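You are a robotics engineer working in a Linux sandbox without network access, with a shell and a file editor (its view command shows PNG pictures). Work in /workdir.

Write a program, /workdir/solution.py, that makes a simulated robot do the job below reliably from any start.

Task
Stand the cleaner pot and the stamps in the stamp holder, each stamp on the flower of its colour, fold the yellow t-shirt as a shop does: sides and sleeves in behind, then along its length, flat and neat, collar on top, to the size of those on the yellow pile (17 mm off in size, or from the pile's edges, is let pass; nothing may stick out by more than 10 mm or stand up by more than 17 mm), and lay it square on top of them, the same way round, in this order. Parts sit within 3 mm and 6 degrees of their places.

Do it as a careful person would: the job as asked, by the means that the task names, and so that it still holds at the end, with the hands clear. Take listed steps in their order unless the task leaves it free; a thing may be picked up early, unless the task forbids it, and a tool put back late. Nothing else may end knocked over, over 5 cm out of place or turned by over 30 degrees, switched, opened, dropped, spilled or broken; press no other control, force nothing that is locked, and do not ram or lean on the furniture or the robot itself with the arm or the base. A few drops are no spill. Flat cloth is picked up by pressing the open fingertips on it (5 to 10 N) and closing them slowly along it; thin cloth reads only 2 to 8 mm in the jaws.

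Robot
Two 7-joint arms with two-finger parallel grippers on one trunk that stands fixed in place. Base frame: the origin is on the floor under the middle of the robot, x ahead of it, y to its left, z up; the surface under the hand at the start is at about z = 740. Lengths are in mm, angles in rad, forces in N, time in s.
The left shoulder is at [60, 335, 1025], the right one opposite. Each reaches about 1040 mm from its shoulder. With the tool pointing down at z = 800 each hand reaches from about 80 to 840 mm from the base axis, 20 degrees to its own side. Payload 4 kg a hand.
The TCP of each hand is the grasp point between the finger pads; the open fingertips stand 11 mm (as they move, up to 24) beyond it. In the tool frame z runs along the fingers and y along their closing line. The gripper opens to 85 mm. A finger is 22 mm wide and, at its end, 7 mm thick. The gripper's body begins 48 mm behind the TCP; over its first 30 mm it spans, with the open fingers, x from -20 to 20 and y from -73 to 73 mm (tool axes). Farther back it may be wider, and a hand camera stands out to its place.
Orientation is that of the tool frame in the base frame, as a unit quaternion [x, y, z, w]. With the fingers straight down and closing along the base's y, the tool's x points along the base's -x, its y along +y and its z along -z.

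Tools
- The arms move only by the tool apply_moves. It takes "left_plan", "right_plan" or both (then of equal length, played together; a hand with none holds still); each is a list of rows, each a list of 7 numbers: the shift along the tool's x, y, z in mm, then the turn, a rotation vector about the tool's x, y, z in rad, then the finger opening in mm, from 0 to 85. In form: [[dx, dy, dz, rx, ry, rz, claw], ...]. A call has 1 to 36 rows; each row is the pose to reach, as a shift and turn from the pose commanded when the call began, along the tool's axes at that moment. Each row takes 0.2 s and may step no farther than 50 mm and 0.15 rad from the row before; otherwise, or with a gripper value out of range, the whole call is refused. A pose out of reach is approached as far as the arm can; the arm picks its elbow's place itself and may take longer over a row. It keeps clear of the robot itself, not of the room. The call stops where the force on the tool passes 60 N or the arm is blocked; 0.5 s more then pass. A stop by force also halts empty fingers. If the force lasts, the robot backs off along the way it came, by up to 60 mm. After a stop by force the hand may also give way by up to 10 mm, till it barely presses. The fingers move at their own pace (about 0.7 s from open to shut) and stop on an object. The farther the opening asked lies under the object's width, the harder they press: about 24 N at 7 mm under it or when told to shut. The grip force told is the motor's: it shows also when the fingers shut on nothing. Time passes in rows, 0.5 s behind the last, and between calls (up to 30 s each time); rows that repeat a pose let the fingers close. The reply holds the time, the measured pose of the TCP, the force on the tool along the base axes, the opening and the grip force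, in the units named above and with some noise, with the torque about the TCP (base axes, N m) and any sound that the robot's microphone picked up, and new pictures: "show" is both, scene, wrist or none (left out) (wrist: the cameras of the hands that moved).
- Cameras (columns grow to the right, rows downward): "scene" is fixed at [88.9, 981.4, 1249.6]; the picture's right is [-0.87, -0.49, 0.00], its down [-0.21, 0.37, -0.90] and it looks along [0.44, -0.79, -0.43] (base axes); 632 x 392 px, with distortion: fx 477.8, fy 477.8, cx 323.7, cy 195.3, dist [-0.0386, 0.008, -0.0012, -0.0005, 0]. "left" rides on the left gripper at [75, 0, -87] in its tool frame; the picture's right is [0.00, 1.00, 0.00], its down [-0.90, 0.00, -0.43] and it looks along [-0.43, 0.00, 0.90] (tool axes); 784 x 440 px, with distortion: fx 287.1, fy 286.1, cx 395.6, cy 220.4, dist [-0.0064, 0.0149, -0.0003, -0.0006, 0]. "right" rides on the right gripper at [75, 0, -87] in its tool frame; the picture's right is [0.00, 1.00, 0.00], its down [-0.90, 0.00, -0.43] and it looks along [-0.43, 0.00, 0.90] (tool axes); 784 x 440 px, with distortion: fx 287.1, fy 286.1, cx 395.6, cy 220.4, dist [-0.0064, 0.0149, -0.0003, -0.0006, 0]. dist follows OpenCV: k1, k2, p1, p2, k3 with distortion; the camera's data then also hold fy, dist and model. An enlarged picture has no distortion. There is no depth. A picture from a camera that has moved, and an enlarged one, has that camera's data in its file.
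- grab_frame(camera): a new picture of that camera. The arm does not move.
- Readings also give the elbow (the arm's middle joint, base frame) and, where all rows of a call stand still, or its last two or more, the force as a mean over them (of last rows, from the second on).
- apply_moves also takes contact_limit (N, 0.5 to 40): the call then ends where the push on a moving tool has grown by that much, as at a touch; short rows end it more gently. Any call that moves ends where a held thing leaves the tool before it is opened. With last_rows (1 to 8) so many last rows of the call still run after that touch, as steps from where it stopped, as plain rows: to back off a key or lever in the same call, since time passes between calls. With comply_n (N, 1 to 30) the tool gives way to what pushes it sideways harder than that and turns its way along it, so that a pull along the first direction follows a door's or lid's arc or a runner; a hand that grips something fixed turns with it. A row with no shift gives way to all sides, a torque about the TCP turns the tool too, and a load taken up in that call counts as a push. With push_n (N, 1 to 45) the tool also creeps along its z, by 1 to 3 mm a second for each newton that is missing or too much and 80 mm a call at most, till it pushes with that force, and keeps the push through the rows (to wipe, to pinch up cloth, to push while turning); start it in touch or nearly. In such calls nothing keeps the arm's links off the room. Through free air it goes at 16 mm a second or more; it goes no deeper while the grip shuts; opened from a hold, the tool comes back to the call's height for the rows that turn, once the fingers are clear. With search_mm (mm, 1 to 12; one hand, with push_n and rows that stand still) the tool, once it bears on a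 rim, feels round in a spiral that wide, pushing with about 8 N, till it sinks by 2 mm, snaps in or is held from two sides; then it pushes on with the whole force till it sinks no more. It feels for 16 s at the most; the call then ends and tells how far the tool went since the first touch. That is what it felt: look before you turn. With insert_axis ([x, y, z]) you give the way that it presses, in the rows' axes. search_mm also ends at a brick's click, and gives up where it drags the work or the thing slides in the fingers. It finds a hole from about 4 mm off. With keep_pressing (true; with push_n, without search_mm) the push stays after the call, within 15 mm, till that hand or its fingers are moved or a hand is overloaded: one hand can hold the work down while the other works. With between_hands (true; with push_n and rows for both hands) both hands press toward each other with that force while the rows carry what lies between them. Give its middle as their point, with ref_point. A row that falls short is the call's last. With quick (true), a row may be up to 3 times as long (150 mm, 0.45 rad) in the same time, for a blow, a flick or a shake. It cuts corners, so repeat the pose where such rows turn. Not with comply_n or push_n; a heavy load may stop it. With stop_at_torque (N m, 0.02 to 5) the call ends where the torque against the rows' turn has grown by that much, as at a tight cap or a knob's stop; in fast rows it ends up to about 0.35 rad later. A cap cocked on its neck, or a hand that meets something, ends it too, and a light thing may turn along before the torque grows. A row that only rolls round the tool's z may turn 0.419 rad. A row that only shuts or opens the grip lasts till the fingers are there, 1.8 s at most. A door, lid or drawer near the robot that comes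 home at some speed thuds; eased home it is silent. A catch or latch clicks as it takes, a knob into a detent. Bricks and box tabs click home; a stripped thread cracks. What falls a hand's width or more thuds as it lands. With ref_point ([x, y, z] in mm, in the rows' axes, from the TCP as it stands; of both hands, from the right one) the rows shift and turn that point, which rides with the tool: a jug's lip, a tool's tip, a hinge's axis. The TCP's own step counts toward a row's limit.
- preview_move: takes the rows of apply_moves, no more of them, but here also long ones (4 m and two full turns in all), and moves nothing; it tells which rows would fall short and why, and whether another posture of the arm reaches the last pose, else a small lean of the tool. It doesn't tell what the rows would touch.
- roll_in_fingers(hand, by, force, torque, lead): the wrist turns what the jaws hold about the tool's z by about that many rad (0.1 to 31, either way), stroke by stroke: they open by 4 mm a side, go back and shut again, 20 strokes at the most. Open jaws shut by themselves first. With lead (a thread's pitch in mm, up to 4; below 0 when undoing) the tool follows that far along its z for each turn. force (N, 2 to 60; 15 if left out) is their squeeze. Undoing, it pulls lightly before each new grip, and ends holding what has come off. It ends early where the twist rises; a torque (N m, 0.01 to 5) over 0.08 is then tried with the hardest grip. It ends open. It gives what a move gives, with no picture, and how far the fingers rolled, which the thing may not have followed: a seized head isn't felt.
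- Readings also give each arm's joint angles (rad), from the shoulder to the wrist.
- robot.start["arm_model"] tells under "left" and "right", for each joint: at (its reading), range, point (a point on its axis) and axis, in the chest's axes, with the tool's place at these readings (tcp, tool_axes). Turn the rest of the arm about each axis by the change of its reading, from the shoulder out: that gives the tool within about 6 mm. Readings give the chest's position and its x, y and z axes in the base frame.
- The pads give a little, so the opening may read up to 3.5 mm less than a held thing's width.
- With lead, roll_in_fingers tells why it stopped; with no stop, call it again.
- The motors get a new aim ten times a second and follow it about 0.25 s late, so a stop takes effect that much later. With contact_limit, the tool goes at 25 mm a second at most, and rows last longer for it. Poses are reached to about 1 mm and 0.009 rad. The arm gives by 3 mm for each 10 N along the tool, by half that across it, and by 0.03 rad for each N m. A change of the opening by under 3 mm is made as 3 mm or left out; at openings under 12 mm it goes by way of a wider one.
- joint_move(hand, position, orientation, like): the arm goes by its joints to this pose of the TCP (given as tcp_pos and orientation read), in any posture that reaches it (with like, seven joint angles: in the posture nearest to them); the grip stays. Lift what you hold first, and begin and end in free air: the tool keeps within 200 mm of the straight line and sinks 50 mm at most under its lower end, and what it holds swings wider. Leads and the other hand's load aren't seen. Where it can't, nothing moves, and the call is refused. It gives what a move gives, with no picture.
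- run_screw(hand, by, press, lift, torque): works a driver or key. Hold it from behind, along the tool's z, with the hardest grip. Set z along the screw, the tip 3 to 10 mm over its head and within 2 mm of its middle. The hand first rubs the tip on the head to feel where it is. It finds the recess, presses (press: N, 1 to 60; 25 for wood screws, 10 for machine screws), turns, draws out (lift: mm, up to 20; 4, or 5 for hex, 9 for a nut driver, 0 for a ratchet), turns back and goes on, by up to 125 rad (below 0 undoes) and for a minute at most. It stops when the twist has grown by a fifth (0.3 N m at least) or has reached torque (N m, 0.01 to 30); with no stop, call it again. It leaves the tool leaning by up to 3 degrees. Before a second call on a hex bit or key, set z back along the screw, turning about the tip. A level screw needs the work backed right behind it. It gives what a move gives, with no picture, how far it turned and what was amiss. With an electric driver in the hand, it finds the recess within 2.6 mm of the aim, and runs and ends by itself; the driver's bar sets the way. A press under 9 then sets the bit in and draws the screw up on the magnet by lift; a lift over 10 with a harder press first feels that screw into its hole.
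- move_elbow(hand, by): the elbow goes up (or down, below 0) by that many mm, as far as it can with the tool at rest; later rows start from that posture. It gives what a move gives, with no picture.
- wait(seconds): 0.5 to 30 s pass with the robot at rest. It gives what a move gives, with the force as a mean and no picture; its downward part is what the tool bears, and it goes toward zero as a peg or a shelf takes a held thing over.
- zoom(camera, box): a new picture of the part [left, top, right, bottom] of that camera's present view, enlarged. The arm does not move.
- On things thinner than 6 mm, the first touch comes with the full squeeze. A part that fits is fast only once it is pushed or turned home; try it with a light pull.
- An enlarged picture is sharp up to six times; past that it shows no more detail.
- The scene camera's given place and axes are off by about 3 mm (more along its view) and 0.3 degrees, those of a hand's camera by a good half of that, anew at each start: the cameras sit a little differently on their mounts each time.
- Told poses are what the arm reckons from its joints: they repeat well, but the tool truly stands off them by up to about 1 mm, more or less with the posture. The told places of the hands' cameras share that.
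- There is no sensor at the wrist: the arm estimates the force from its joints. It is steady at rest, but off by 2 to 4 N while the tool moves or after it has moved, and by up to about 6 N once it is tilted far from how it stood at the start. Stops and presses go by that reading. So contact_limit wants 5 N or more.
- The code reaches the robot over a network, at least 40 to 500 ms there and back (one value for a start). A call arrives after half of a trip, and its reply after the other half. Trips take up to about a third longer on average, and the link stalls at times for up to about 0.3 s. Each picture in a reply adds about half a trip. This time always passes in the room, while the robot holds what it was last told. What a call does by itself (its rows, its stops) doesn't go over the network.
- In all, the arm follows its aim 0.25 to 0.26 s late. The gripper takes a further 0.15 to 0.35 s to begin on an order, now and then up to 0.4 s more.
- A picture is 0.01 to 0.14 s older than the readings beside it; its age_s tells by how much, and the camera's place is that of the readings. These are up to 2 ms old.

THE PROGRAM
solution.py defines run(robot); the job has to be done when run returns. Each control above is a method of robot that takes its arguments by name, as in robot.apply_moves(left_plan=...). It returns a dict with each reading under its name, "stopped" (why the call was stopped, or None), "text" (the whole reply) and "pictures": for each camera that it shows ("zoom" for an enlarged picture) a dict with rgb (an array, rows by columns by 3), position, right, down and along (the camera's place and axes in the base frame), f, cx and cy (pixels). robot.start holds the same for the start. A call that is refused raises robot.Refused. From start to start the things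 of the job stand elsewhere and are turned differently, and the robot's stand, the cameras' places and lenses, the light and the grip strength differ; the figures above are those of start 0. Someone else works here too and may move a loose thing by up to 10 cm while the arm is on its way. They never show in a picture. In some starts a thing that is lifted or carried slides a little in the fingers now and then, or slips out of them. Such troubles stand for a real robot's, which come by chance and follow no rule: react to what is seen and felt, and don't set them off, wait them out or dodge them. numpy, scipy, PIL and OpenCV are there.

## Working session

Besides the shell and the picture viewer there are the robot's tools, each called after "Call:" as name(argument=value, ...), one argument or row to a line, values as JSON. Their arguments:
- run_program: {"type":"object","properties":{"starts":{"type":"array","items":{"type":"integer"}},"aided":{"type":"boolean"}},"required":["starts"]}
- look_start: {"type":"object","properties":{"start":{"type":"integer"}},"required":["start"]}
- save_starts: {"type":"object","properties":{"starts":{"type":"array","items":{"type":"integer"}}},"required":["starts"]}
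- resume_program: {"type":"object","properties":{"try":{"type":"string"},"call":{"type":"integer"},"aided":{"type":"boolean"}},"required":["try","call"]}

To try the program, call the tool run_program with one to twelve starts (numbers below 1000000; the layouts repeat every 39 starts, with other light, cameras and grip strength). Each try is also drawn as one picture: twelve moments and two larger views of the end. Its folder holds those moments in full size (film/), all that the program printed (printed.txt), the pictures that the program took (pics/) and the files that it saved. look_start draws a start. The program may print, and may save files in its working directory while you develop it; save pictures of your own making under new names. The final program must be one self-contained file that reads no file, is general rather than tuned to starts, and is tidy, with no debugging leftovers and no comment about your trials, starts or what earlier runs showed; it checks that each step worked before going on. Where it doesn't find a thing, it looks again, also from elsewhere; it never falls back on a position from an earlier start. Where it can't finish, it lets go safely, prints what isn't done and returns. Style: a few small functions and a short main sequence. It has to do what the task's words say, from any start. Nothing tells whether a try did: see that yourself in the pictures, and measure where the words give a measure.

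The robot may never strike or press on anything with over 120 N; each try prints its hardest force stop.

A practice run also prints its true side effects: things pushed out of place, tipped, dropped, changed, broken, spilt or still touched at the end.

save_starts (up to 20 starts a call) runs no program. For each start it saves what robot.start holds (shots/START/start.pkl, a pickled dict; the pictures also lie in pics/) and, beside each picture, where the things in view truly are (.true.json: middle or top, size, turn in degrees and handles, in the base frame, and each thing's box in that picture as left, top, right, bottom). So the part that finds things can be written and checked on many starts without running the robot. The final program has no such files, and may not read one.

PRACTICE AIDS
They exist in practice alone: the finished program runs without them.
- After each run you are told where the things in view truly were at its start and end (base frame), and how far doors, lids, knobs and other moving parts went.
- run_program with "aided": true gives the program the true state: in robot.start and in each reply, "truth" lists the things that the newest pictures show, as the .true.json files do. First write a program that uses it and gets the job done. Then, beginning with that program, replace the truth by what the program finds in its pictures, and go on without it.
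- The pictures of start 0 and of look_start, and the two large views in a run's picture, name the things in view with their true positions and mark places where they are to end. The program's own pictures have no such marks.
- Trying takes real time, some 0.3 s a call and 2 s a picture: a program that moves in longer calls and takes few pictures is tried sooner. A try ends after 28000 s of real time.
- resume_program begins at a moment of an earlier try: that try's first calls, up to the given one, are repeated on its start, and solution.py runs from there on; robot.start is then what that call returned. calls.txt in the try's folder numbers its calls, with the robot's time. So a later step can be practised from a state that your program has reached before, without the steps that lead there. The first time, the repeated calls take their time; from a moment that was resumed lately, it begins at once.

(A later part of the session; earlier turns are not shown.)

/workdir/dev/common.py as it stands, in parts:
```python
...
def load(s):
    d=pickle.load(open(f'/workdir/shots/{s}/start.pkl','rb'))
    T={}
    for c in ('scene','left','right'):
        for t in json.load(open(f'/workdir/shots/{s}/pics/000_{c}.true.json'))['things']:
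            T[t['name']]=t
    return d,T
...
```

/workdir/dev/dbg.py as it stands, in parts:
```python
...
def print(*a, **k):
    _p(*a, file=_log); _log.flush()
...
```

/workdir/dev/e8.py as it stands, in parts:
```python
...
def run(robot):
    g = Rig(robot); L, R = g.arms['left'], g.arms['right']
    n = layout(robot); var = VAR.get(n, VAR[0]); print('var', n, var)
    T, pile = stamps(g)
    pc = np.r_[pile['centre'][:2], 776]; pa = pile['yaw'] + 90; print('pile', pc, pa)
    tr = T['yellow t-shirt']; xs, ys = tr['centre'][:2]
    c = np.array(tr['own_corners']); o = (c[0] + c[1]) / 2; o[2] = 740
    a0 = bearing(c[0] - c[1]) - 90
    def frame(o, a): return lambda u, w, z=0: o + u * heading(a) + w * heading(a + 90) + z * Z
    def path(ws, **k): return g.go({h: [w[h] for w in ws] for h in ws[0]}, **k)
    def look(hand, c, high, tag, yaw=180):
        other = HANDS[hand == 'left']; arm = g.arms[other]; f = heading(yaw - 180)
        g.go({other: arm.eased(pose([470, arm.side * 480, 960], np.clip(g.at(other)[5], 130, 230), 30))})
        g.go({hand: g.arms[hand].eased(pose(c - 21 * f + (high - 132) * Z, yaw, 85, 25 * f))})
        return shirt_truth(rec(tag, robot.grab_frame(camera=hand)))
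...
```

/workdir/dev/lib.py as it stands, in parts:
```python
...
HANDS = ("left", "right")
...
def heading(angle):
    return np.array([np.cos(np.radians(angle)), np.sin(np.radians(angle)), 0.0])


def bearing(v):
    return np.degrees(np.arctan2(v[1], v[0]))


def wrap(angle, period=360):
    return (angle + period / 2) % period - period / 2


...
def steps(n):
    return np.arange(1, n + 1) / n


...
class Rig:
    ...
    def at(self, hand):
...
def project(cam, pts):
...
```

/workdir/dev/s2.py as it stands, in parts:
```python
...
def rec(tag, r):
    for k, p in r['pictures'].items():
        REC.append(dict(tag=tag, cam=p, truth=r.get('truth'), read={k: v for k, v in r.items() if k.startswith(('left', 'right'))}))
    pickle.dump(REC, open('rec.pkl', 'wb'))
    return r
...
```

View /workdir/viz/a.png

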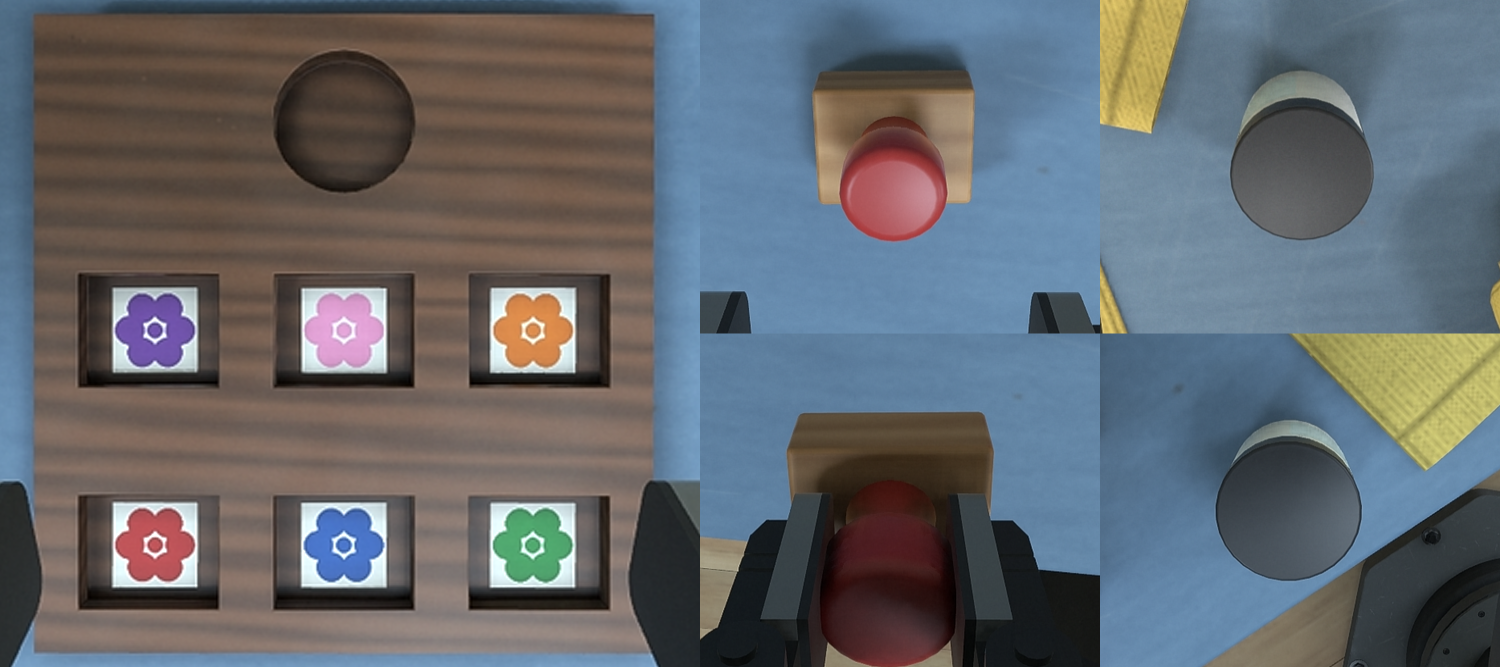

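```bash
cd /workdir; cat > dev/vis.py <<'EOF'


TABLE = 740.0
TABLE_COLOUR = np.array([95, 120, 145]) / 255
HUES = dict(red=1, orange=24, green=133, blue=220, purple=268, pink=329)
VIVID = dict(red=0.45, orange=0.58, green=0.33, blue=0.52, purple=0.33, pink=0.2)


class Place:
    """A point and a heading: u runs along the heading, v to its left."""

    def __init__(self, origin, angle=0.0):
        self.origin, self.angle = np.array(origin, float), float(angle)

    def __call__(self, u=0.0, v=0.0, z=0.0):
        return self.origin + np.multiply.outer(u, heading(self.angle)) + np.multiply.outer(v, heading(self.angle + 90)) + np.multiply.outer(z, Z)

    def local(self, points):
        return (np.asarray(points) - self.origin) @ np.stack([heading(self.angle), heading(self.angle + 90)], 1)

    def moved(self, u=0.0, v=0.0, z=0.0, turn=0.0):
        return Place(self(u, v, z), self.angle + turn)


def box(length, width):
    return np.array([(1, 1), (1, -1), (-1, -1), (-1, 1)]) * (length / 2, width / 2)


def disc(radius):
    return radius * np.array([heading(a)[:2] for a in range(0, 360, 15)])


def solid(*slices):
    return np.vstack([np.c_[shape, np.full(len(shape), z)] for z, shape in slices])


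def white_balance(rgb):
    """Gains that give the table, the bluest large thing in view, its usual colour."""
    pixels = rgb[:len(rgb) * 4 // 7].reshape(-1, 3) + 4.0
    pixels = pixels[pixels.sum(1) > 130]
    blueness = pixels[:, 2] / pixels[:, 0]
    return TABLE_COLOUR / np.median(pixels[blueness > np.percentile(blueness, 70)], 0)


def sample(cam, pixels):
    return cv2.remap(cam["rgb"].astype(np.float32), pixels.astype(np.float32), None, cv2.INTER_LINEAR) * cam["gain"].astype(np.float32)


class Colours:
    def __init__(self, rgb):
        self.hue, self.sat, self.val = np.moveaxis(cv2.cvtColor(rgb, cv2.COLOR_RGB2HSV), -1, 0)
        self.bare = self.near(211, 24) & (self.sat > 0.15) & (self.sat < 0.54) & (self.val > 0.18)
        self.yellow = self.near(50, 13) & (self.sat > 0.33)
        self.brown = self.near(18, 22) & (self.sat > 0.2) & (self.val < 0.55)

    def near(self, hue, within):
        return np.abs(wrap(self.hue - hue)) < within

    def coloured(self, name):
        return self.near(HUES[name], 11 if name in ("red", "orange") else 20) & (self.sat > VIVID[name]) & (self.val > 0.2)


class Plan(Colours):
    """A picture laid flat on the level plane through a place; rows run along its u, columns along its v."""

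    def __init__(self, cam, place, half, grain):
        self.place, self.grain = place, grain
        self.u, self.v = np.meshgrid(*(np.arange(-h, h + grain / 2, grain) for h in half), indexing="ij")
        points = place(self.u, self.v)
        pixels = project(cam, points)
        rays = (points - cam["position"]) @ np.stack([cam["right"], cam["down"], cam["along"]], 1)
        between_fingers = (np.abs(rays[..., 0]) < (cam["claw"] / 270 - 0.01) * rays[..., 2]) & (rays[..., 1] < 0.5 * rays[..., 2])
        self.seen = np.all((pixels >= 0) & (pixels <= np.array(cam["rgb"].shape[1::-1]) - 1), -1) & ((rays[..., 1] < 0.13 * rays[..., 2]) | between_fingers)
        self.rgb = sample(cam, pixels) * self.seen[..., None]
        super().__init__(self.rgb)

    def share(self, mask, outline, angle=0.0, rim=0.0):
        """For each point, the share of an outline laid there (with rim: of a band around it) that the mask fills."""
        n = int((np.hypot(*outline.T).max() + rim) / self.grain) + 2
        corners = Place((0, 0, 0), angle)(*outline.T)[:, 1::-1] / self.grain + n
        kernel = cv2.fillPoly(np.zeros((2 * n + 1,) * 2, np.uint8), [np.round(corners * 16).astype(np.int32)], 1, shift=4)
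        if rim:
            away = cv2.distanceTransform(1 - kernel, cv2.DIST_L2, 5) * self.grain
            kernel = (away > rim / 2) & (away <= rim)
        return cv2.filter2D(mask.astype(np.float32), -1, kernel.astype(np.float32) / kernel.sum(), borderType=cv2.BORDER_CONSTANT)

    def peak(self, score, angle=0.0):
        i = np.unravel_index(np.argmax(score), score.shape)
        return float(score[i]), self.place.moved(self.u[i], self.v[i], turn=angle)

    def match(self, mask, outline, angles, rim):
        """The place where the mask fills the outline best and least of what lies around it, and a score up to 1."""
        peaks = [self.peak(self.share(mask, outline, a) - self.share(mask, outline, a, rim), a) for a in angles]
        return max(peaks, key=lambda peak: peak[0])


def fit_outline(cam, corners, place, reach):
    """Shifts and turns a convex solid until its outline meets the edges against the table. Gives the share that does."""
    for span in reach * np.array([1, 1, 0.5, 0.5, 0.25, 0.25]):
        ring = corners[cv2.convexHull(project(cam, place(*corners.T)).astype(np.float32), returnPoints=False).ravel()]
        along = np.r_[0, np.cumsum(np.linalg.norm(np.roll(ring, -1, 0) - ring, axis=1))]
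        points, ahead = (np.stack([np.interp(along[-1] * steps(160) + d, along[:-1], c, period=along[-1]) for c in ring.T]) for d in (0, 0.1))
        pixels = project(cam, place(*points))
        normal = (project(cam, place(*ahead)) - pixels)[:, ::-1] * (1, -1)
        normal /= np.linalg.norm(normal, axis=1, keepdims=True)
        scale = cam["f"] / ((place.origin - cam["position"]) @ cam["along"])
        offsets = np.arange(-span * scale - 4, span * scale + 4, 0.5)
        line = cv2.blur(sample(cam, pixels[:, None] + offsets[:, None] * normal[:, None]), (3, 1))
        edge = np.linalg.norm(line[:, 6:-4] - line[:, :-10], axis=2) * Colours(line).bare[:, 10:] * (line[:, :-10].sum(2) > 0)
        crest = np.maximum(edge - 0.7 * edge.max(1, keepdims=True), 0) * (np.abs(np.arange(edge.shape[1]) - edge.argmax(1)[:, None]) < 8)
        miss, found = crest @ offsets[3:-7] / (crest.sum(1) + 1e-9) / scale, edge.max(1) > 0.06
        slopes = np.stack([((project(cam, place.moved(u, v, 0, turn)(*points)) - pixels) * normal).sum(1) / scale for u, v, turn in np.eye(3)], 1)
        fit = least_squares(lambda x: np.r_[(slopes @ x - miss)[found], 0.05 * x], np.zeros(3), loss="cauchy", f_scale=span / 5)
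        place = place.moved(*fit.x[:2], 0, fit.x[2])
    return float(np.mean(found & (np.abs(slopes @ fit.x - miss) < 0.8))), place


HOLDER = solid((0, box(190, 184)), (22, box(190, 184)))
BLOCK = solid((0.5, box(31, 39)), (2, box(32, 40)), (15, box(32, 40)), (16, box(30, 38)))
POT = solid((0.5, disc(19.5)), (46, disc(20.5)), (57.5, disc(20.5)))
POCKETS = [(u, v) for u in (0, -65) for v in (57.5, 0, -57.5)]


def on_table(place):
    return Place(np.r_[place.origin[:2], TABLE], place.angle)


def whole_table(cam, height, grain):
    return Plan(cam, Place((650, cam["position"][1], TABLE + height)), (500, 600), grain)


def spot_holder(cam):
    plan = whole_table(cam, 20, 4)
    score, place = plan.match(plan.brown, box(190, 184), range(-45, 45, 5), 30)
    return on_table(place) if score > 0.5 else None


def spot_stamp(cam, colour, near=None):
    plan = Plan(cam, near.moved(z=48), (25, 25), 0.5) if near else whole_table(cam, 46, 2)
    knob = plan.coloured(colour)
    score = plan.share(knob, disc(9)) - 0.5 * plan.share(knob, disc(9), rim=16)
    score, place = plan.peak(score if near else score * (plan.share(plan.bare, disc(30), rim=30) > 0.25))
    return on_table(place) if score > 0.6 else None


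def spot_pot(cam, near=None):
    plan = Plan(cam, near.moved(z=58), (60, 60), 1) if near else whole_table(cam, 56, 2)
    lid = plan.seen & (plan.sat < 0.3) & (plan.val < 0.45)
    score = plan.share(lid, disc(17)) - plan.share(lid, disc(17), rim=18)
    score, place = plan.peak(score if near else score * (plan.share(plan.bare | plan.yellow, disc(30), rim=30) > 0.4))
    return on_table(place) if score > 0.55 else None


def fit_stamp(cam, near):
    return max((fit_outline(cam, BLOCK, near.moved(turn=a), 7) for a in range(0, 180, 30)), key=lambda fit: fit[0])
EOF
cat > dev/tv.py <<'EOF'
import sys,glob,pickle,time,numpy as np,cv2,os
sys.path.insert(0,'/workdir/dev'); os.chdir('/tmp')
exec(open('/workdir/dev/lib.py').read()+open('/workdir/dev/vis.py').read())
np.set_printoptions(precision=1,suppress=True,linewidth=200)
def recs(pat):
    for d in sorted(glob.glob('/workdir/runs/'+pat)):
        if not os.path.exists(d+'/rec.pkl'): continue
        R=pickle.load(open(d+'/rec.pkl','rb')); gain={}
        for r in R:
            c=r['cam']; hand=min(HANDS,key=lambda h:np.linalg.norm(r['read'][h+'_tcp_pos']-c['position'])); r['hand']=hand
            if hand not in gain: gain[hand]=white_balance(c['rgb'])
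            c.setdefault('gain',gain[hand]); c.setdefault('claw',r['read'][hand+'_width']); r['T']={t['name'].split()[0] if 'stamp holder' not in t['name'] else 'holder':t for t in (r['truth'] or [])[::-1]}
            yield d.split('/')[-1],r
EOF
cat > dev/t1.py <<'EOF'
exec(open('/workdir/dev/tv.py').read())
E={}
def add(k,d,p,t,extra=()):
    if p is None: print('MISS',k,d); return
    e=np.r_[p.origin[:2]-t['centre'][:2],wrap(p.angle-t.get('yaw',0)-90,180) if 'pot' not in k else 0,extra]
    E.setdefault(k,[]).append(e)
    if np.abs(e[:2]).max()>(8 if 'coarse' in k else 3) or (abs(e[2])>3 and 'coarse' not in k): print('BAD',k,d,e)
t0=time.time()
for d,r in recs('01[34]*'):
    c,T,tag=r['cam'],r['T'],r['tag']
    if tag=='survey' and r['hand']=='left':
        add('coarse holder',d,spot_holder(c),T['holder'])
        for col in HUES:
            if col in T and project(c,np.r_[T[col]['centre'][:2],788])[1]<245: add('coarse stamp',d+col,spot_stamp(c,col),T[col])
            elif spot_stamp(c,col) and (col not in T or np.linalg.norm(spot_stamp(c,col).origin[:2]-T[col]['centre'][:2])>15): print('FALSE',d,col)
    if tag=='survey' and r['hand']=='right': add('coarse pot',d,spot_pot(c),T['cleaner'])
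    if tag in('pot','pot2') and 'cleaner' in T and T['cleaner']['tilt']==0:
        n=Place(np.r_[np.array(T['cleaner']['centre'][:2])+[6,-5],740]); p=spot_pot(c,n); add('coarse pot near',d+tag,p,T['cleaner'])
        if p: s,p=fit_outline(c,POT,p,6); add('pot',d+tag,p,T['cleaner'],[s*100])
    if tag.startswith('stamp') and tag.split()[1] in T:
        col=tag.split()[1]; n=Place(np.r_[np.array(T[col]['centre'][:2])+[6,-5],740]); p=spot_stamp(c,col,n); add('coarse stamp near',d+col,p,T[col])
        if p: s,p=fit_stamp(c,p); add('stamp',d+col,p,T[col],[s*100])
    if tag in('holder','pot in','end'):
        s,p=fit_outline(c,HOLDER,Place(np.r_[np.array(T['holder']['centre'][:2])+[5,-4],740],3),12); add('holder '+tag,d,p,T['holder'],[s*100])
for k,v in E.items(): v=np.array(v); print(k,len(v),'mean',v.mean(0),'sd',v.std(0),'min',v.min(0),'max',v.max(0))
print(time.time()-t0)
EOF
python3 dev/t1.py
```

```text
Traceback (most recent call last):
  File "/workdir/dev/t1.py", line 9, in <module>
    for d,r in recs('01[34]*'):
               ~~~~^^^^^^^^^^^
  File "<string>", line 10, in recs
  File "<string>", line 10, in <lambda>
KeyError: 'left_tcp_pos'
```

```bash
cd /workdir; python3 - <<'EOF'
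s=open('dev/tv.py').read()
s=s.replace("for r in R:\n","for i,r in enumerate(R):\n")
s=s.replace("hand=min(HANDS,key=lambda h:np.linalg.norm(r['read'][h+'_tcp_pos']-c['position']))","hand=c.get('hand') or ('right' if i==1 or r['tag'] in('pot','pot held','down','strip','final') else 'left')")
s=s.replace("r['read'][hand+'_width']","85 if r['tag'] in ('survey','holder','end','down','strip','packet','final') else 45")
open('dev/tv.py','w').write(s)
EOF
python3 dev/t1.py
```

```text
FALSE 013_start0 red
FALSE 013_start0 green
FALSE 013_start0 purple
BAD coarse stamp near 013_start0orange [ 9.   1.5 -4. ]
FALSE 013_start2 green
FALSE 013_start2 purple
MISS coarse pot near 013_start2pot
BAD coarse pot near 013_start2pot2 [-41.  -5.   0.]
BAD pot 013_start2pot2 [-41.4  -8.9   0.   19.4]
BAD holder pot in 013_start2 [10.9  2.5  0.  45.6]
MISS coarse stamp near 013_start2orange
MISS coarse stamp near 013_start2blue
MISS coarse stamp near 013_start2green
BAD pot 013_start23pot [ 3.1 -3.2  0.  83.1]
BAD coarse pot 013_start24 [-135.  -529.3    0. ]
BAD holder holder 013_start24 [-3.5  0.6  0.1 81.9]
MISS coarse pot near 013_start24pot2
FALSE 013_start38 red
FALSE 013_start38 green
FALSE 013_start38 purple
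MISS coarse pot near 013_start38pot
MISS coarse stamp near 013_start38blue
FALSE 013_start5 green
FALSE 013_start5 purple
MISS coarse stamp near 013_start5orange
MISS coarse stamp near 013_start5blue
FALSE 014_start0 red
FALSE 014_start0 purple
BAD coarse stamp near 014_start0orange [ 9.5  1.5 -4. ]
FALSE 014_start13 blue
FALSE 014_start13 purple
BAD coarse pot 014_start13 [-514.   102.8    0. ]
BAD coarse stamp near 014_start13orange [8.5 2.  5. ]
MISS coarse stamp near 014_start13blue
FALSE 014_start15 red
BAD coarse pot near 014_start15pot2 [-36. -37.   0.]
BAD pot 014_start15pot2 [-22.9 -38.4   0.   10.6]
MISS coarse stamp near 014_start15pink
BAD coarse stamp near 014_start15orange [ 9. -4. 27.]
MISS coarse stamp near 014_start15red
BAD stamp 014_start15green [ 3.1 -1.8 -0.6 74.4]
FALSE 014_start2 purple
MISS coarse pot near 014_start2pot
MISS coarse pot near 014_start2pot2
MISS coarse stamp near 014_start2blue
MISS coarse stamp near 014_start2greenTraceback (most recent call last):
  File "/workdir/dev/t1.py", line 12, in <module>
    add('coarse holder',d,spot_holder(c),T['holder'])
                                         ~^^^^^^^^^^
KeyError: 'holder'
```

```bash
cd /workdir; cat > dev/t2.py <<'EOF'
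exec(open('/workdir/dev/tv.py').read())
want={('013_start2','pot'),('013_start2','pot2'),('013_start2','pot in'),('013_start2','stamp orange'),('013_start2','stamp blue'),('013_start38','pot'),('014_start13','survey'),('014_start15','stamp pink'),('013_start5','stamp orange')}
ims=[]
for d,r in recs('01[34]*'):
    if (d,r['tag']) in want:
        c=r['cam']; im=(c['rgb']*c['gain']).astype(np.float32); k=Colours(im)
        a=np.clip(im*255,0,255).astype(np.uint8); b=a.copy(); b[k.bare]=(0,0,90); b[k.yellow]=(255,255,0)
        for n in HUES: b[k.coloured(n)]=(255,255,255)
        im=cv2.resize(np.hstack([a,b]),(760,214),interpolation=cv2.INTER_AREA); cv2.putText(im,d+r['tag'],(3,14),0,.5,(255,0,0)); ims.append(im)
        print(d,r['tag'],np.round(c['gain']*255*100),'table',np.median(np.stack([k.hue,k.sat*100,k.val*100],-1)[k.near(211,30)],0))
cv2.imwrite('/workdir/viz/a.png',np.vstack([np.hstack(ims[i:i+2]) for i in range(0,10,2)])[...,::-1])
EOF
python3 dev/t2.py
```

```text
013_start2 pot [117. 121. 126.] table [210.3  31.3  66.8]
013_start2 pot2 [107. 107. 113.] table [210.3  32.1  51.5]
013_start2 pot in [107. 107. 113.] table [210.7  31.6  73.7]
013_start2 stamp orange [107. 107. 113.] table [211.1  32.1  75.5]
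013_start2 stamp blue [107. 107. 113.] table [210.5  33.1  64.9]
013_start38 pot [106. 104. 106.] table [209.7  32.   88.4]
013_start5 stamp orange [101. 100. 104.] table [212.   32.6  61.3]
014_start13 survey [123. 122. 124.] table [210.9  34.5  56.4]
014_start13 survey [127. 124. 122.] table [211.6  33.8  58.3]
014_start15 stamp pink [101. 110. 120.] table [211.8  30.7  74.3]
```

View /workdir/viz/a.png

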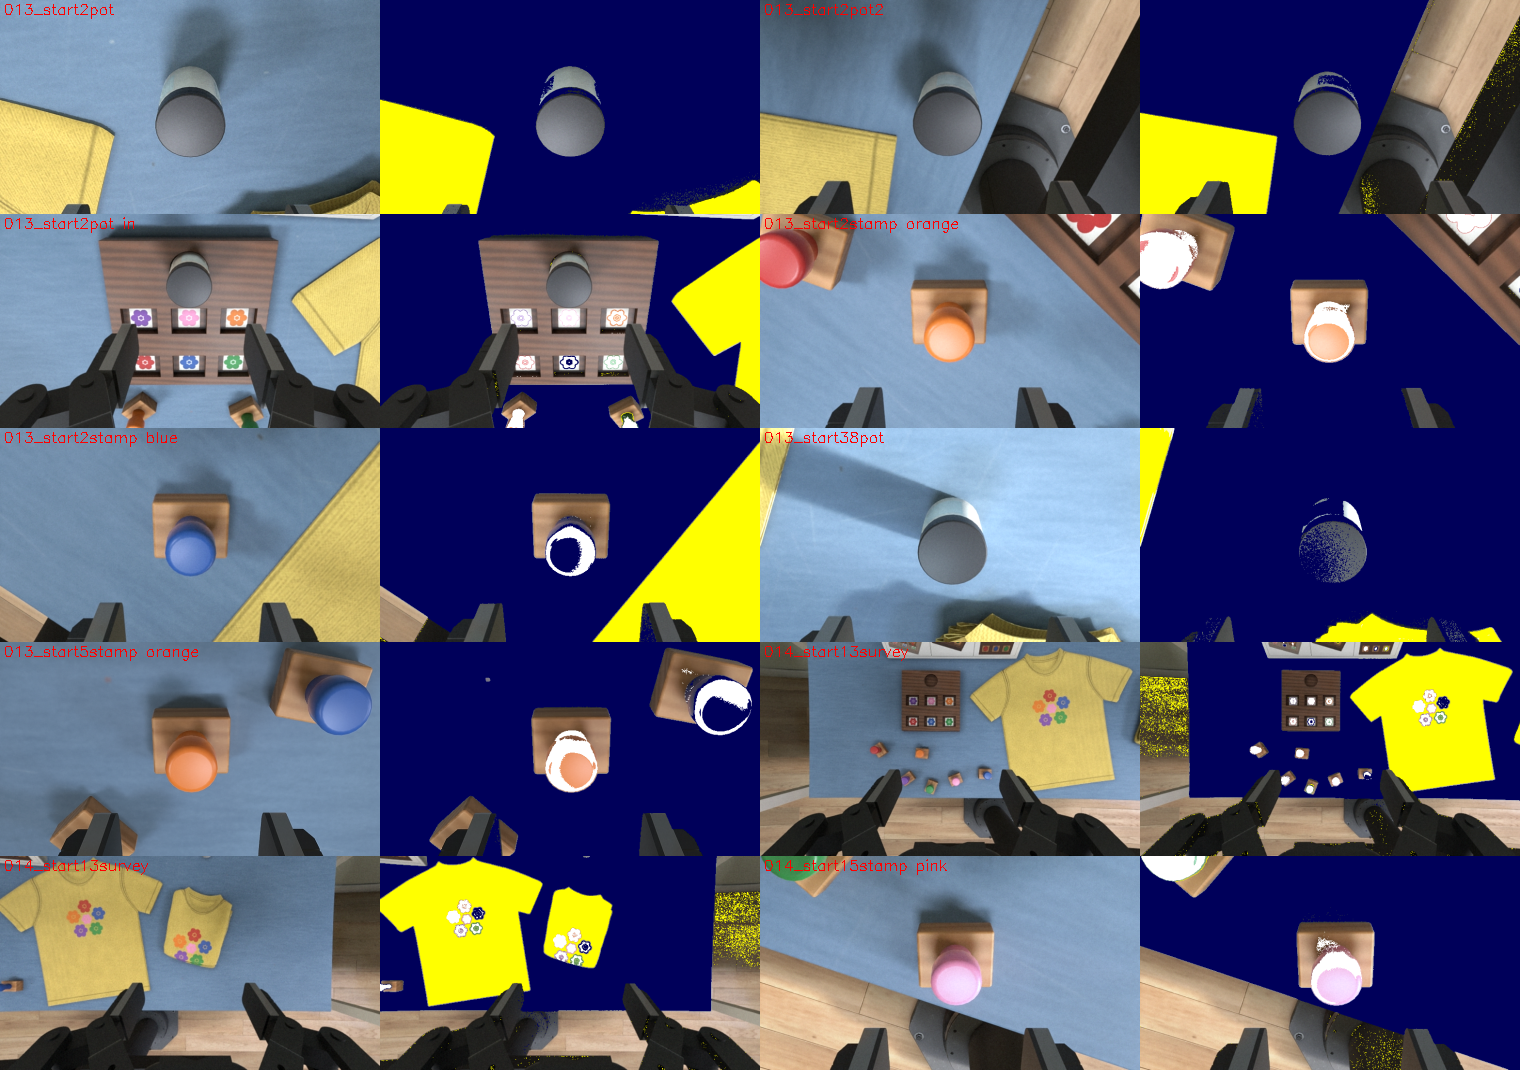

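```bash
cd /workdir; python3 - <<'EOF'
s=open('dev/vis.py').read()
def rep(a,b):
    global s
    assert a in s,a
    s=s.replace(a,b)
rep('''VIVID = dict(red=0.45, orange=0.58, green=0.33, blue=0.52, purple=0.33, pink=0.2)''','''VIVID = dict(red=(0.4, 0.25), orange=(0.62, 0.38), green=(0.25, 0.15), blue=(0.5, 0.3), purple=(0.25, 0.15), pink=(0.15, 0.1))''')
rep('''def sample(cam''','''def exposed(rgb, gain):
    """The gains scaled so that the table has its usual brightness in this picture."""
    colours = Colours((rgb[::4, ::4] * gain).astype(np.float32))
    return gain * TABLE_COLOUR[2] / np.median(colours.val[colours.bare]) if colours.bare.mean() > 0.03 else gain


def sample(cam''')
rep("(self.sat > 0.15) & (self.sat < 0.54) & (self.val > 0.18)","(self.sat > 0.2) & (self.sat < 0.5) & (self.val > 0.2)")
rep('''        return self.near(HUES[name], 11 if name in ("red", "orange") else 20) & (self.sat > VIVID[name]) & (self.val > 0.2)''',
'''        vivid = (self.sat > VIVID[name][0]) | (self.sat * self.val > VIVID[name][1])
        return self.near(HUES[name] + (8 if name == "blue" else 0), 12 if name in ("red", "orange", "blue") else 22) & vivid & (self.val > 0.2)''')
rep("def fit_outline(cam, corners, place, reach):","def fit_outline(cam, corners, place, reach, any_height=False):")
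rep("place.moved(u, v, 0, turn)(*points)) - pixels) * normal).sum(1) / scale for u, v, turn in np.eye(3)], 1)","place.moved(*step)(*points)) - pixels) * normal).sum(1) / scale for step in np.diag([1, 1, any_height, 1])], 1)")
rep("np.zeros(3), loss","np.zeros(4), loss")
rep("place.moved(*fit.x[:2], 0, fit.x[2])","place.moved(*fit.x)")
s=s[:s.index('def spot_stamp')]+'''def spot_stamp(cam, colour, holder):
    plan = whole_table(cam, 42, 2)
    knob, outside = plan.coloured(colour), np.abs(holder.local(plan.place(plan.u, plan.v))).max(-1) > 88
    wood = plan.near(27, 12) & (plan.sat > 0.3)
    alone = (plan.share(plan.bare, disc(30), rim=30) > 0.25) & (plan.share(wood, disc(26)) > 0.1)
    score, place = plan.peak((plan.share(knob, disc(12)) - 0.5 * plan.share(knob, disc(12), rim=18)) * alone * outside)
    return on_table(place) if score > 0.3 else None


def spot_pot(cam, near=None):
    plan = Plan(cam, near.moved(z=35), (70, 70), 1) if near else whole_table(cam, 35, 2)
    grey = plan.seen & (plan.sat < 0.21)
    alone = plan.share(plan.bare | plan.yellow, disc(30), rim=30) > 0.4
    score, place = plan.peak((plan.share(grey, disc(25)) - plan.share(grey, disc(25), rim=30)) * alone)
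    return on_table(place) if score > 0.35 else None


def knob_share(cam, place, colour):
    plan = Plan(cam, place.moved(z=46), (9, 9), 0.5)
    return plan.coloured(colour).mean()


def fit_stamp(cam, near):
    return max((fit_outline(cam, BLOCK, near.moved(turn=a), 10) for a in range(0, 180, 30)), key=lambda fit: fit[0])
'''
open('dev/vis.py','w').write(s)
s=open('dev/tv.py').read()
s=s.replace("c.setdefault('gain',gain[hand])","c['gain']=exposed(c['rgb'],gain[hand])")
open('dev/tv.py','w').write(s)
EOF
cat > dev/t1.py <<'EOF'
exec(open('/workdir/dev/tv.py').read())
E={}
def add(k,d,p,t,extra=()):
    if p is None: print('MISS',k,d); return
    e=np.r_[p.origin[:2]-t['centre'][:2],wrap(p.angle-t.get('yaw',0)-90,180) if 'pot' not in k else 0,extra]
    E.setdefault(k,[]).append(e)
    if np.abs(e[:2]).max()>(12 if 'coarse' in k else 4) or (abs(e[2])>2 and 'coarse' not in k): print('BAD',k,d,e)
t0=time.time()
for d,r in recs('01[34]*'):
    c,T,tag=r['cam'],r['T'],r['tag']
    if tag=='survey' and r['hand']=='left' and 'holder' in T:
        H=spot_holder(c); add('coarse holder',d,H,T['holder'])
        for col in HUES:
            p=spot_stamp(c,col,H)
            if col in T and project(c,np.r_[T[col]['centre'][:2],788])[1]<245: add('coarse stamp',d+col,p,T[col])
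            elif p and col in T and np.linalg.norm(p.origin[:2]-T[col]['centre'][:2])>15: print('FALSE',d,col,p.origin,T[col]['centre'])
    if tag=='survey' and r['hand']=='right':
        if 'cleaner' in T and project(c,T['cleaner']['centre'])[1]>15: add('coarse pot',d,spot_pot(c),T['cleaner'])
        elif spot_pot(c): print('FALSE pot',d,spot_pot(c).origin)
    if tag in('pot','pot2') and 'cleaner' in T and T['cleaner']['tilt']==0 and np.abs(project(c,T['cleaner']['centre'])-[392,220]).max()<100:
        n=Place(np.r_[np.array(T['cleaner']['centre'][:2])+[16,-15],740]); p=spot_pot(c,n); add('coarse pot near',d+tag,p,T['cleaner'])
        if p: s,p=fit_outline(c,POT,p,8); add('pot',d+tag,p,T['cleaner'],[s*100])
    if tag.startswith('stamp') and tag.split()[1] in T:
        col=tag.split()[1]; n=Place(np.r_[np.array(T[col]['centre'][:2])+[6,-5],740])
        s,p=fit_stamp(c,n); add('stamp',d+col,p,T[col],[s*100,knob_share(c,p,col)*100,max(knob_share(c,p,k) for k in HUES if k!=col)*100])
    if tag in('holder','end'):
        s,p=fit_outline(c,HOLDER,Place(np.r_[np.array(T['holder']['centre'][:2])+[5,-4],740],3),12,True); add('holder '+tag,d,p,T['holder'],[s*100,p.origin[2]-740])
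for k,v in E.items(): v=np.array(v); print(k,len(v),'mean',v.mean(0),'sd',v.std(0),'min',v.min(0),'max',v.max(0))
print(time.time()-t0)
EOF
python3 dev/t1.py
```

```text
FALSE 013_start0 red [790.  561.4 740. ] [400.0, 541.0, 764.0]
FALSE pot 013_start24 [886.   22.7 740. ]
FALSE 014_start0 red [794.  561.5 740. ] [400.0, 541.0, 764.0]
FALSE pot 014_start13 [814.  119.8 740. ]
BAD stamp 014_start13blue [ 8.7  1.4  1.7 50.6 50.5  1. ]
BAD coarse pot 014_start15 [ 75.  556.6   0. ]
BAD stamp 014_start24red [-4.2 -0.2  0.1 68.1 99.1  0.3]
FALSE pot 014_start37 [ 818. -216.  740.]
BAD stamp 014_start37purple [ 6.   0.6  0.6 45.  78.1  9.6]
BAD stamp 014_start37pink [ 6.   0.3  1.9 45.  67.1  1.5]
BAD stamp 014_start5orange [ 5.9  1.1  4.6 35.6 77.6  0. ]
coarse holder 15 mean [-1.4 -0.7  0. ] sd [3.2 1.7 0. ] min [-7.  -4.1  0. ] max [3.  1.7 0. ]
coarse pot 12 mean [ 6.4 45.1  0. ] sd [ 20.8 154.2   0. ] min [-3.  -4.1  0. ] max [ 75.  556.6   0. ]
holder holder 6 mean [-1.4  1.3  0.  83.2 -0.1] sd [1.1 0.7 0.1 3.1 2.6] min [-3.5  0.5 -0.1 78.1 -4.9] max [ 0.   2.2  0.1 86.9  2.6]
coarse pot near 28 mean [-3.7  0.2  0. ] sd [2.3 2.9 0. ] min [-7. -4.  0.] max [0. 5. 0.]
pot 28 mean [ 0.2 -0.2  0.  85. ] sd [1.4 1.6 0.  8.7] min [-3.2 -3.2  0.  66.2] max [  3.2   2.5   0.  100. ]
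stamp 90 mean [-0.4  0.5  0.2 71.  92.6  0.2] sd [ 2.   1.2  0.6  9.3 13.6  1.1] min [-4.2 -2.8 -0.9 35.6 26.4  0. ] max [ 8.7  3.1  4.6 82.5 99.8  9.6]
holder end 15 mean [-0.6  1.  -0.  87.3  0.4] sd [1.4 1.1 0.3 4.8 2.2] min [-3.4 -1.8 -0.6 78.1 -4.7] max [ 2.2  2.3  0.4 95.6  2.6]
coarse stamp 24 mean [-1.2  0.  22.8] sd [ 2.4  1.7 36. ] min [ -5.   -2.6 -48. ] max [ 2.   4.3 86. ]
33.92892599105835
```

```bash
cd /workdir; cat > dev/t2.py <<'EOF'
exec(open('/workdir/dev/tv.py').read())
want={('014_start13','stamp blue'),('014_start37','stamp purple'),('014_start37','stamp pink'),('014_start5','stamp orange')}
ims=[]
for d,r in recs('01[4]*'):
    if (d,r['tag']) in want:
        c=r['cam']; im=(c['rgb']*c['gain']).astype(np.float32); k=Colours(im); T=r['T']; col=r['tag'].split()[1]
        a=np.clip(im*255,0,255).astype(np.uint8); b=a.copy(); b[k.bare]=(0,0,90)
        s,p=fit_stamp(c,Place(np.r_[np.array(T[col]['centre'][:2])+[6,-5],740]))
        cv2.polylines(a,[cv2.convexHull(project(c,p(*BLOCK.T)).astype(np.int32))],True,(255,0,0))
        im=np.hstack([a[40:380,220:570],b[40:380,220:570]]); cv2.putText(im,d+r['tag'],(3,14),0,.5,(255,0,0)); ims.append(im)
cv2.imwrite('/workdir/viz/a.png',np.vstack([np.hstack(ims[i:i+2]) for i in range(0,4,2)])[...,::-1])
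EOF
python3 dev/t2.py
```

```text
(no output)
```

View /workdir/viz/a.png

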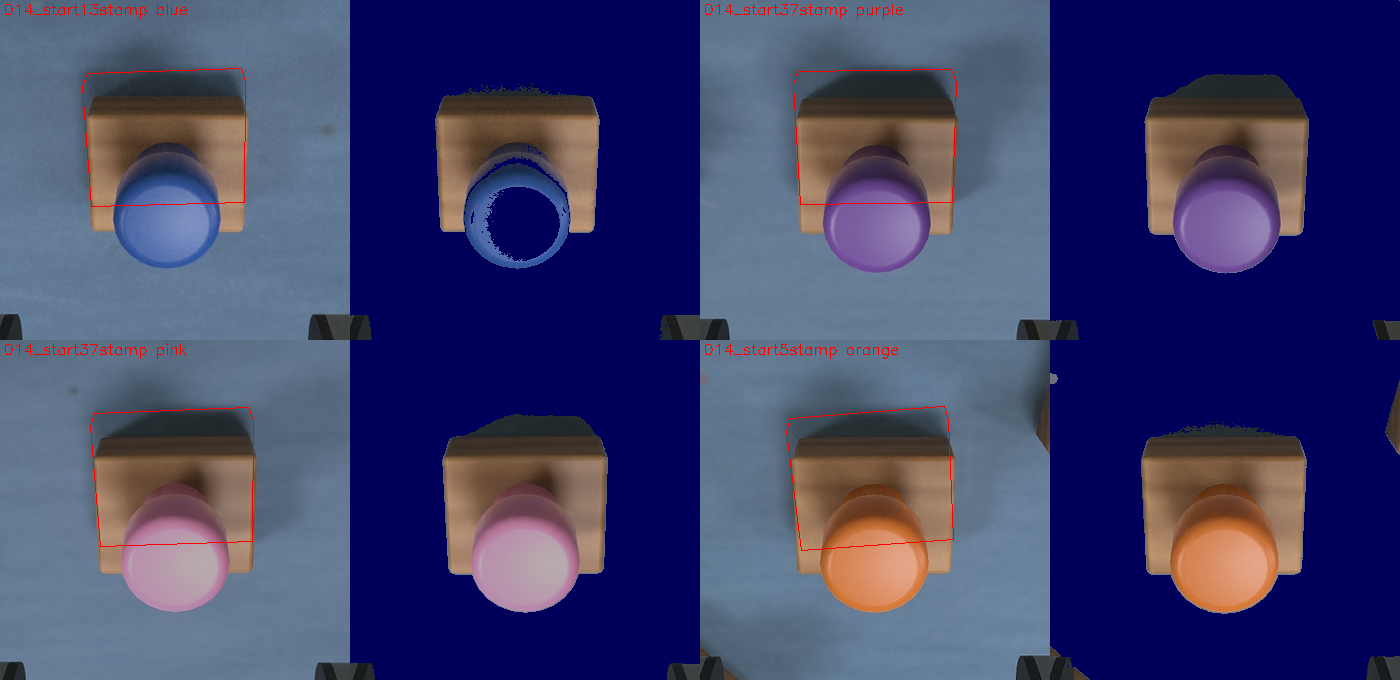

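```bash
cd /workdir; python3 - <<'EOF'
s=open('dev/vis.py').read()
def rep(a,b):
    global s
    assert a in s,a
    s=s.replace(a,b)
rep('''        edge = np.linalg.norm(line[:, 6:-4] - line[:, :-10], axis=2) * Colours(line).bare[:, 10:] * (line[:, :-10].sum(2) > 0)
''','''        bare, warm = Colours(line).bare, np.log((line[..., 0] + 0.03) / (line[..., 2] + 0.03))
        if corners is POT:
            edge = np.linalg.norm(line[:, 8:-2] - line[:, 2:-8], axis=2) * bare[:, 10:]
        else:
            edge = (warm[:, 2:-8] - warm[:, 8:-2]) * (warm[:, :-10] > 0.15) * np.where(bare, 0.3, 0.15 * (warm < 0))[:, 10:]
''')
rep("offsets[3:-7]","offsets[5:-5]")
rep("edge.max(1) > 0.06","edge.max(1) > 0.04")
rep("np.abs(holder.local(plan.place(plan.u, plan.v))).max(-1) > 88","holder.local(plan.place(plan.u, plan.v))")
rep("knob, outside = plan.coloured","knob, there = plan.coloured")
rep("* alone * outside)","* alone * (np.abs(there).max(-1) > 88) * (there[..., 0] < 120))")
rep("> 0.4\n    score, place = plan.peak((plan.share(grey, disc(25)) - plan.share(grey, disc(25), rim=30)) * alone)","> 0.4\n    lidded = plan.share(grey & (plan.val < 0.5), disc(30)) > 0.12\n    score, place = plan.peak((plan.share(grey, disc(25)) - plan.share(grey, disc(25), rim=30)) * alone * lidded)")
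open('dev/vis.py','w').write(s)
EOF
python3 dev/t1.py
```

```text
FALSE pot 013_start24 [886.   22.7 740. ]
FALSE pot 014_start13 [814.  119.8 740. ]
BAD coarse pot 014_start15 [ 75.  556.6   0. ]
BAD stamp 014_start24red [-4.1 -0.2 -0.1 75.6 99.1  0.4]
FALSE pot 014_start37 [ 818. -216.  740.]
coarse holder 15 mean [-1.4 -0.7  0. ] sd [3.2 1.7 0. ] min [-7.  -4.1  0. ] max [3.  1.7 0. ]
coarse pot 12 mean [ 6.4 45.1  0. ] sd [ 20.8 154.2   0. ] min [-3.  -4.1  0. ] max [ 75.  556.6   0. ]
holder holder 6 mean [-1.2  1.3  0.  84.5 -0.1] sd [1.1 0.7 0.1 4.1 2.5] min [-3.3  0.5 -0.1 76.2 -4.6] max [ 0.2  2.1  0.2 89.4  2.5]
coarse pot near 28 mean [-3.7  0.2  0. ] sd [2.3 2.9 0. ] min [-7. -4.  0.] max [0. 5. 0.]
pot 28 mean [ 0.3 -0.2  0.  89. ] sd [1.4 1.6 0.  7.6] min [-3.2 -3.2  0.  73.8] max [  3.2   2.5   0.  100. ]
stamp 90 mean [-0.6  0.5  0.1 76.1 93.2  0.1] sd [ 1.3  1.1  0.4  3.2 13.   0.3] min [-4.1 -2.8 -0.6 63.1 26.6  0. ] max [ 3.1  3.2  0.7 83.1 99.8  2.3]
holder end 15 mean [-0.4  1.  -0.  85.1  0.3] sd [1.4 1.1 0.3 5.4 2.2] min [-3.2 -2.  -0.6 73.8 -4.6] max [ 2.4  2.2  0.4 92.5  2.6]
coarse stamp 24 mean [-1.2  0.  22.8] sd [ 2.4  1.7 36. ] min [ -5.   -2.6 -48. ] max [ 2.   4.3 86. ]
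27.528085708618164
```

```bash
cd /workdir; python3 - <<'EOF'
s=open('dev/vis.py').read()
def rep(a,b):
    global s
    assert a in s,a
    s=s.replace(a,b)
rep("def spot_pot(cam, near=None):","def spot_pot(cam, holder, near=None):")
rep("    lidded =","    there = holder.local(plan.place(plan.u, plan.v))\n    alone &= (there[..., 0] < 100) | (there[..., 1] < -340)\n    lidded =")
s+='''

SHIRT = np.array([(0, 166), (260, 166), (248, 205), (342, 260), (408, 140), (450, 53), (435, 0)])
SHIRT = np.vstack([SHIRT, SHIRT[-2::-1] * (1, -1)]) - (232, 0)
PRINT = dict(red=(42, 0), pink=(0, 0), orange=(13, 40), blue=(13, -40))


def fit_shirt(cam, near=None):
    plan = Plan(cam, near.moved(z=4), (300, 320), 1.5) if near else whole_table(cam, 4, 5)
    score, place = plan.match(plan.cloth(), SHIRT, np.arange(-5, 5.1, 0.5) if near else range(-180, 180, 6), 24)
    return on_table(place) if score > (0.85 if near else 0.55) else None


def fit_print(plan, angles):
    """The place of the flower print, at its middle flower and heading for the collar, and a score up to 1."""
    flowers = {c: plan.near(HUES[c], 16) & (plan.sat > 0.12) & (plan.share(plan.yellow, disc(45)) > 0.2) for c in PRINT}
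    return max((plan.peak(sum(plan.share(flowers[c], disc(19) + at, a) for c, at in PRINT.items()) / len(PRINT), a) for a in angles), key=lambda peak: peak[0])


class Cloth:
    """The piece of cloth that lies at a point of a plan, as points in the plan's axes."""

    def __init__(self, plan, at, apart=None):
        mask = plan.cloth() if apart is None else plan.cloth() & ~apart
        rims = cv2.findContours(cv2.morphologyEx(mask.astype(np.uint8), cv2.MORPH_OPEN, np.ones((3, 3))), cv2.RETR_EXTERNAL, cv2.CHAIN_APPROX_NONE)[0]
        self.mask = np.zeros(mask.shape, np.uint8)
        cv2.drawContours(self.mask, sorted(rims, key=cv2.contourArea)[-1:], -1, 1, -1)
        self.points = np.c_[plan.u[self.mask > 0], plan.v[self.mask > 0]] + at
        self.area = len(self.points) * plan.grain ** 2

    def corner(self, u, v):
        return self.points[np.argsort(self.points @ (u, v))[-5:]].mean(0)

    def span(self, axis, at, band=8):
        """The least and greatest coordinate along an axis, where the other one is at."""
        values = self.points[np.abs(self.points[:, 1 - axis] - at) <= band, axis]
        return np.percentile(values, (0.5, 99.5)) if len(values) else np.full(2, np.nan)
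'''
rep('''    def share(self, mask''','''    def cloth(self):
        printed = np.any([self.coloured(c) for c in HUES], 0) | self.near(HUES["blue"] + 8, 10)
        return self.yellow & (self.val > 0.2) | printed & (self.share(self.yellow, disc(30)) > 0.2)

    def share(self, mask''')
open('dev/vis.py','w').write(s)
EOF
cat > dev/t3.py <<'EOF'
exec(open('/workdir/dev/tv.py').read())
import re
ims=[]
for d,r in recs('01[34]*'):
    c,T,tag=r['cam'],r['T'],r['tag']
    if tag=='survey' and r['hand']=='right' and 'folded' in T:
        t=max((t for t in r['truth'] if 'folded' in t['name']),key=lambda t:t['centre'][2]); P=Place(np.r_[t['centre'][:2],775],t['yaw']+90)
        s,p=fit_print(Plan(c,P.moved(-60),(100,100),1),np.arange(-8,8.1,.5))
        S=fit_shirt(c); S2=S and fit_shirt(c,S); oc=np.array(T['yellow']['own_corners'],float); S0=Place((oc[0]+oc[1])/2,bearing(oc[0]-oc[1])-90).moved(232)
        s2,p2=fit_print(Plan(c,S0.moved(28,0,2),(100,100),1),np.arange(-8,8.1,.5))
        print(d,P.origin[:2],P.angle,'print',round(s,2),P.local(p.origin),round(p.angle-P.angle,1),'| shirt',S and (S0.local(S.origin),round(S.angle-S0.angle)),S2 and (S0.local(S2.origin),round(S2.angle-S0.angle,1)),'print',round(s2,2),S0.local(p2.origin),round(p2.angle-S0.angle,1))
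        if d in('014_start13','014_start31','014_start37'):
            a=np.clip(Plan(c,P,(130,130),.8).rgb[::-1,::-1]*255,0,255).astype(np.uint8).copy(); cv2.rectangle(a,(int((130-94.5)/.8),int((130-114.5)/.8)),(int((130+94.5)/.8),int((130+114.5)/.8)),(255,0,0)); ims.append(a)
    if tag in('down','strip') and d in('014_start31','014_start5','014_start0'):
        o=np.array(re.search(r'strip at \[(.*)\]',open(f'/workdir/runs/{d}/log.txt').read())[1].split(),float); S=Place(o,-90)
        pl=Plan(c,S.moved(220,40,6),(245,230),1); k=Cloth(pl,(220,40))
        print(d,tag,k.corner(-1,1),k.corner(0,1),[k.span(1,u).round().tolist() for u in (20,100,200,300,346,400)],[k.span(0,v).round().tolist() for v in (-70,0,70)],k.area)
cv2.imwrite('/workdir/viz/a.png',np.hstack(ims)[...,::-1])
EOF
python3 dev/t3.py
```

```text
013_start0 [ 490. -423.] 18.0 print 0.53 [-74.   2.] 0.0 | shirt (array([ 47.5, -12.4]), -135) None print 0.8 [27.  2.] 0.0
013_start2 [ 499. -511.] 15.0 print 0.02 [  8. -53.] 0.0 | shirt (array([-1.4, -1.2]), 3) None print 0.81 [28.  1.] 0.0
013_start23 [ 656. -569.] 15.0 print 0.79 [-70.  -4.] 0.0 | shirt (array([-1.4, -1.6]), 3) (array([ 1.8, -5. ]), 0.0) print 0.8 [30. -4.] 0.0
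013_start24 [ 636. -485.] -25.0 print 0.79 [-70.   2.] 0.0 | shirt (array([-1.3, -0.8]), 3) (array([ 0.2, -1.2]), 0.0) print 0.8 [28. -0.] 0.0
013_start38 [ 479. -368.] -2.0 print 0.79 [-71.   3.] 0.0 | shirt (array([60.3,  4.6]), 69) None print 0.83 [32.  1.] 0.0
013_start5 [ 414. -280.] 5.0 print 0.35 [-71.  -0.] 0.0 | shirt None None print 0.82 [28. -1.] 0.0
014_start0 [ 490. -423.] 18.0 print 0.57 [-73.   2.] 0.0 | shirt (array([-1.2, -0. ]), 3) None print 0.81 [27.  1.] 0.0
014_start0 down [ -2.2 151.8] [333.2 241. ] [[-52.0, 152.0], [-52.0, 152.0], [-99.0, 152.0], [-96.0, 223.0], [-98.0, 234.0], [-53.0, 146.0]] [[126.0, 352.0], [4.0, 427.0], [4.0, 425.0]] 106257
014_start0 strip [-9.2 86.2] [-3.4 87. ] [[-90.0, 83.0], [-90.0, 83.0], [-96.0, 75.0], [-90.0, 72.0], [-90.0, 72.0], [-89.0, 68.0]] [[-2.0, 426.0], [4.0, 421.0], [0.0, 424.0]] 72506
014_start13 [ 629. -352.] -13.0 print 0.81 [-68.   4.] 0.0 | shirt (array([ 8.7, -1.3]), 3) (array([8.6, 1.2]), 0.0) print 0.8 [35.  4.] 0.0
014_start15 [ 530. -450.] -6.0 print 0.68 [-72.   3.] 0.0 | shirt (array([-1. ,  1.1]), 3) None print 0.8 [29.  1.] 0.0
014_start2 [ 499. -511.] 15.0 print 0.19 [-71.   2.] 0.0 | shirt (array([-1.4, -1.2]), 3) None print 0.82 [28.  1.] 0.0
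014_start23 [ 656. -569.] 15.0 print 0.78 [-70.  -4.] 0.0 | shirt (array([-1.4, -1.6]), 3) None print 0.79 [30. -4.] 0.0
014_start24 [ 636. -485.] -25.0 print 0.79 [-70.   2.] 0.0 | shirt (array([-1.3, -0.7]), 3) (array([ 0.2, -1.1]), 0.0) print 0.8 [28. -0.] 0.0
014_start31 [ 501. -329.] 15.0 print 0.81 [-72.   4.] 0.0 | shirt (array([-1.3, -0.6]), 3) None print 0.81 [25.  1.] 0.0
014_start31 down [  1.8 145.2] [333. 235.] [[-51.0, 145.0], [-51.0, 146.0], [-101.0, 146.0], [-97.0, 215.0], [-99.0, 226.0], [-52.0, 143.0]] [[128.0, 354.0], [8.0, 425.0], [8.0, 422.0]] 102583
014_start31 strip [ 2.8 94.2] [49.6 95. ] [[-86.0, 95.0], [-86.0, 94.0], [-86.0, 91.0], [-84.0, 90.0], [-85.0, 89.0], [-81.0, 87.0]] [[3.0, 422.0], [8.0, 422.0], [5.0, 425.0]] 75468
014_start37 [ 564. -310.] -2.0 print 0.79 [-71.   0.] 0.0 | shirt (array([-6.3, -0.7]), 3) (array([ 1.3, -3.8]), 0.0) print 0.8 [29. -1.] 0.0
014_start5 [ 414. -280.] 5.0 print 0.82 [-73.  -0.] 0.0 | shirt (array([60.3,  4.6]), 69) None print 0.81 [28. -1.] 0.0
014_start5 down [  4.8 154.6] [334.8 240. ] [[-52.0, 154.0], [-52.0, 154.0], [-94.0, 153.0], [-94.0, 218.0], [-96.0, 234.0], [-51.0, 155.0]] [[128.0, 354.0], [10.0, 432.0], [10.0, 430.0]] 105021
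014_start5 strip [ -2.6 103.6] [141. 106.] [[-84.0, 105.0], [-83.0, 106.0], [-85.0, 105.0], [-85.0, 104.0], [-87.0, 102.0], [-87.0, 95.0]] [[4.0, 432.0], [8.0, 428.0], [4.0, 430.0]] 81867
014_start7 [ 490. -391.] 19.0 print 0.8 [-71.  -0.] 0.0 | shirt (array([ 2.8, -6.7]), 3) None print 0.8 [29. -1.] 0.0
```

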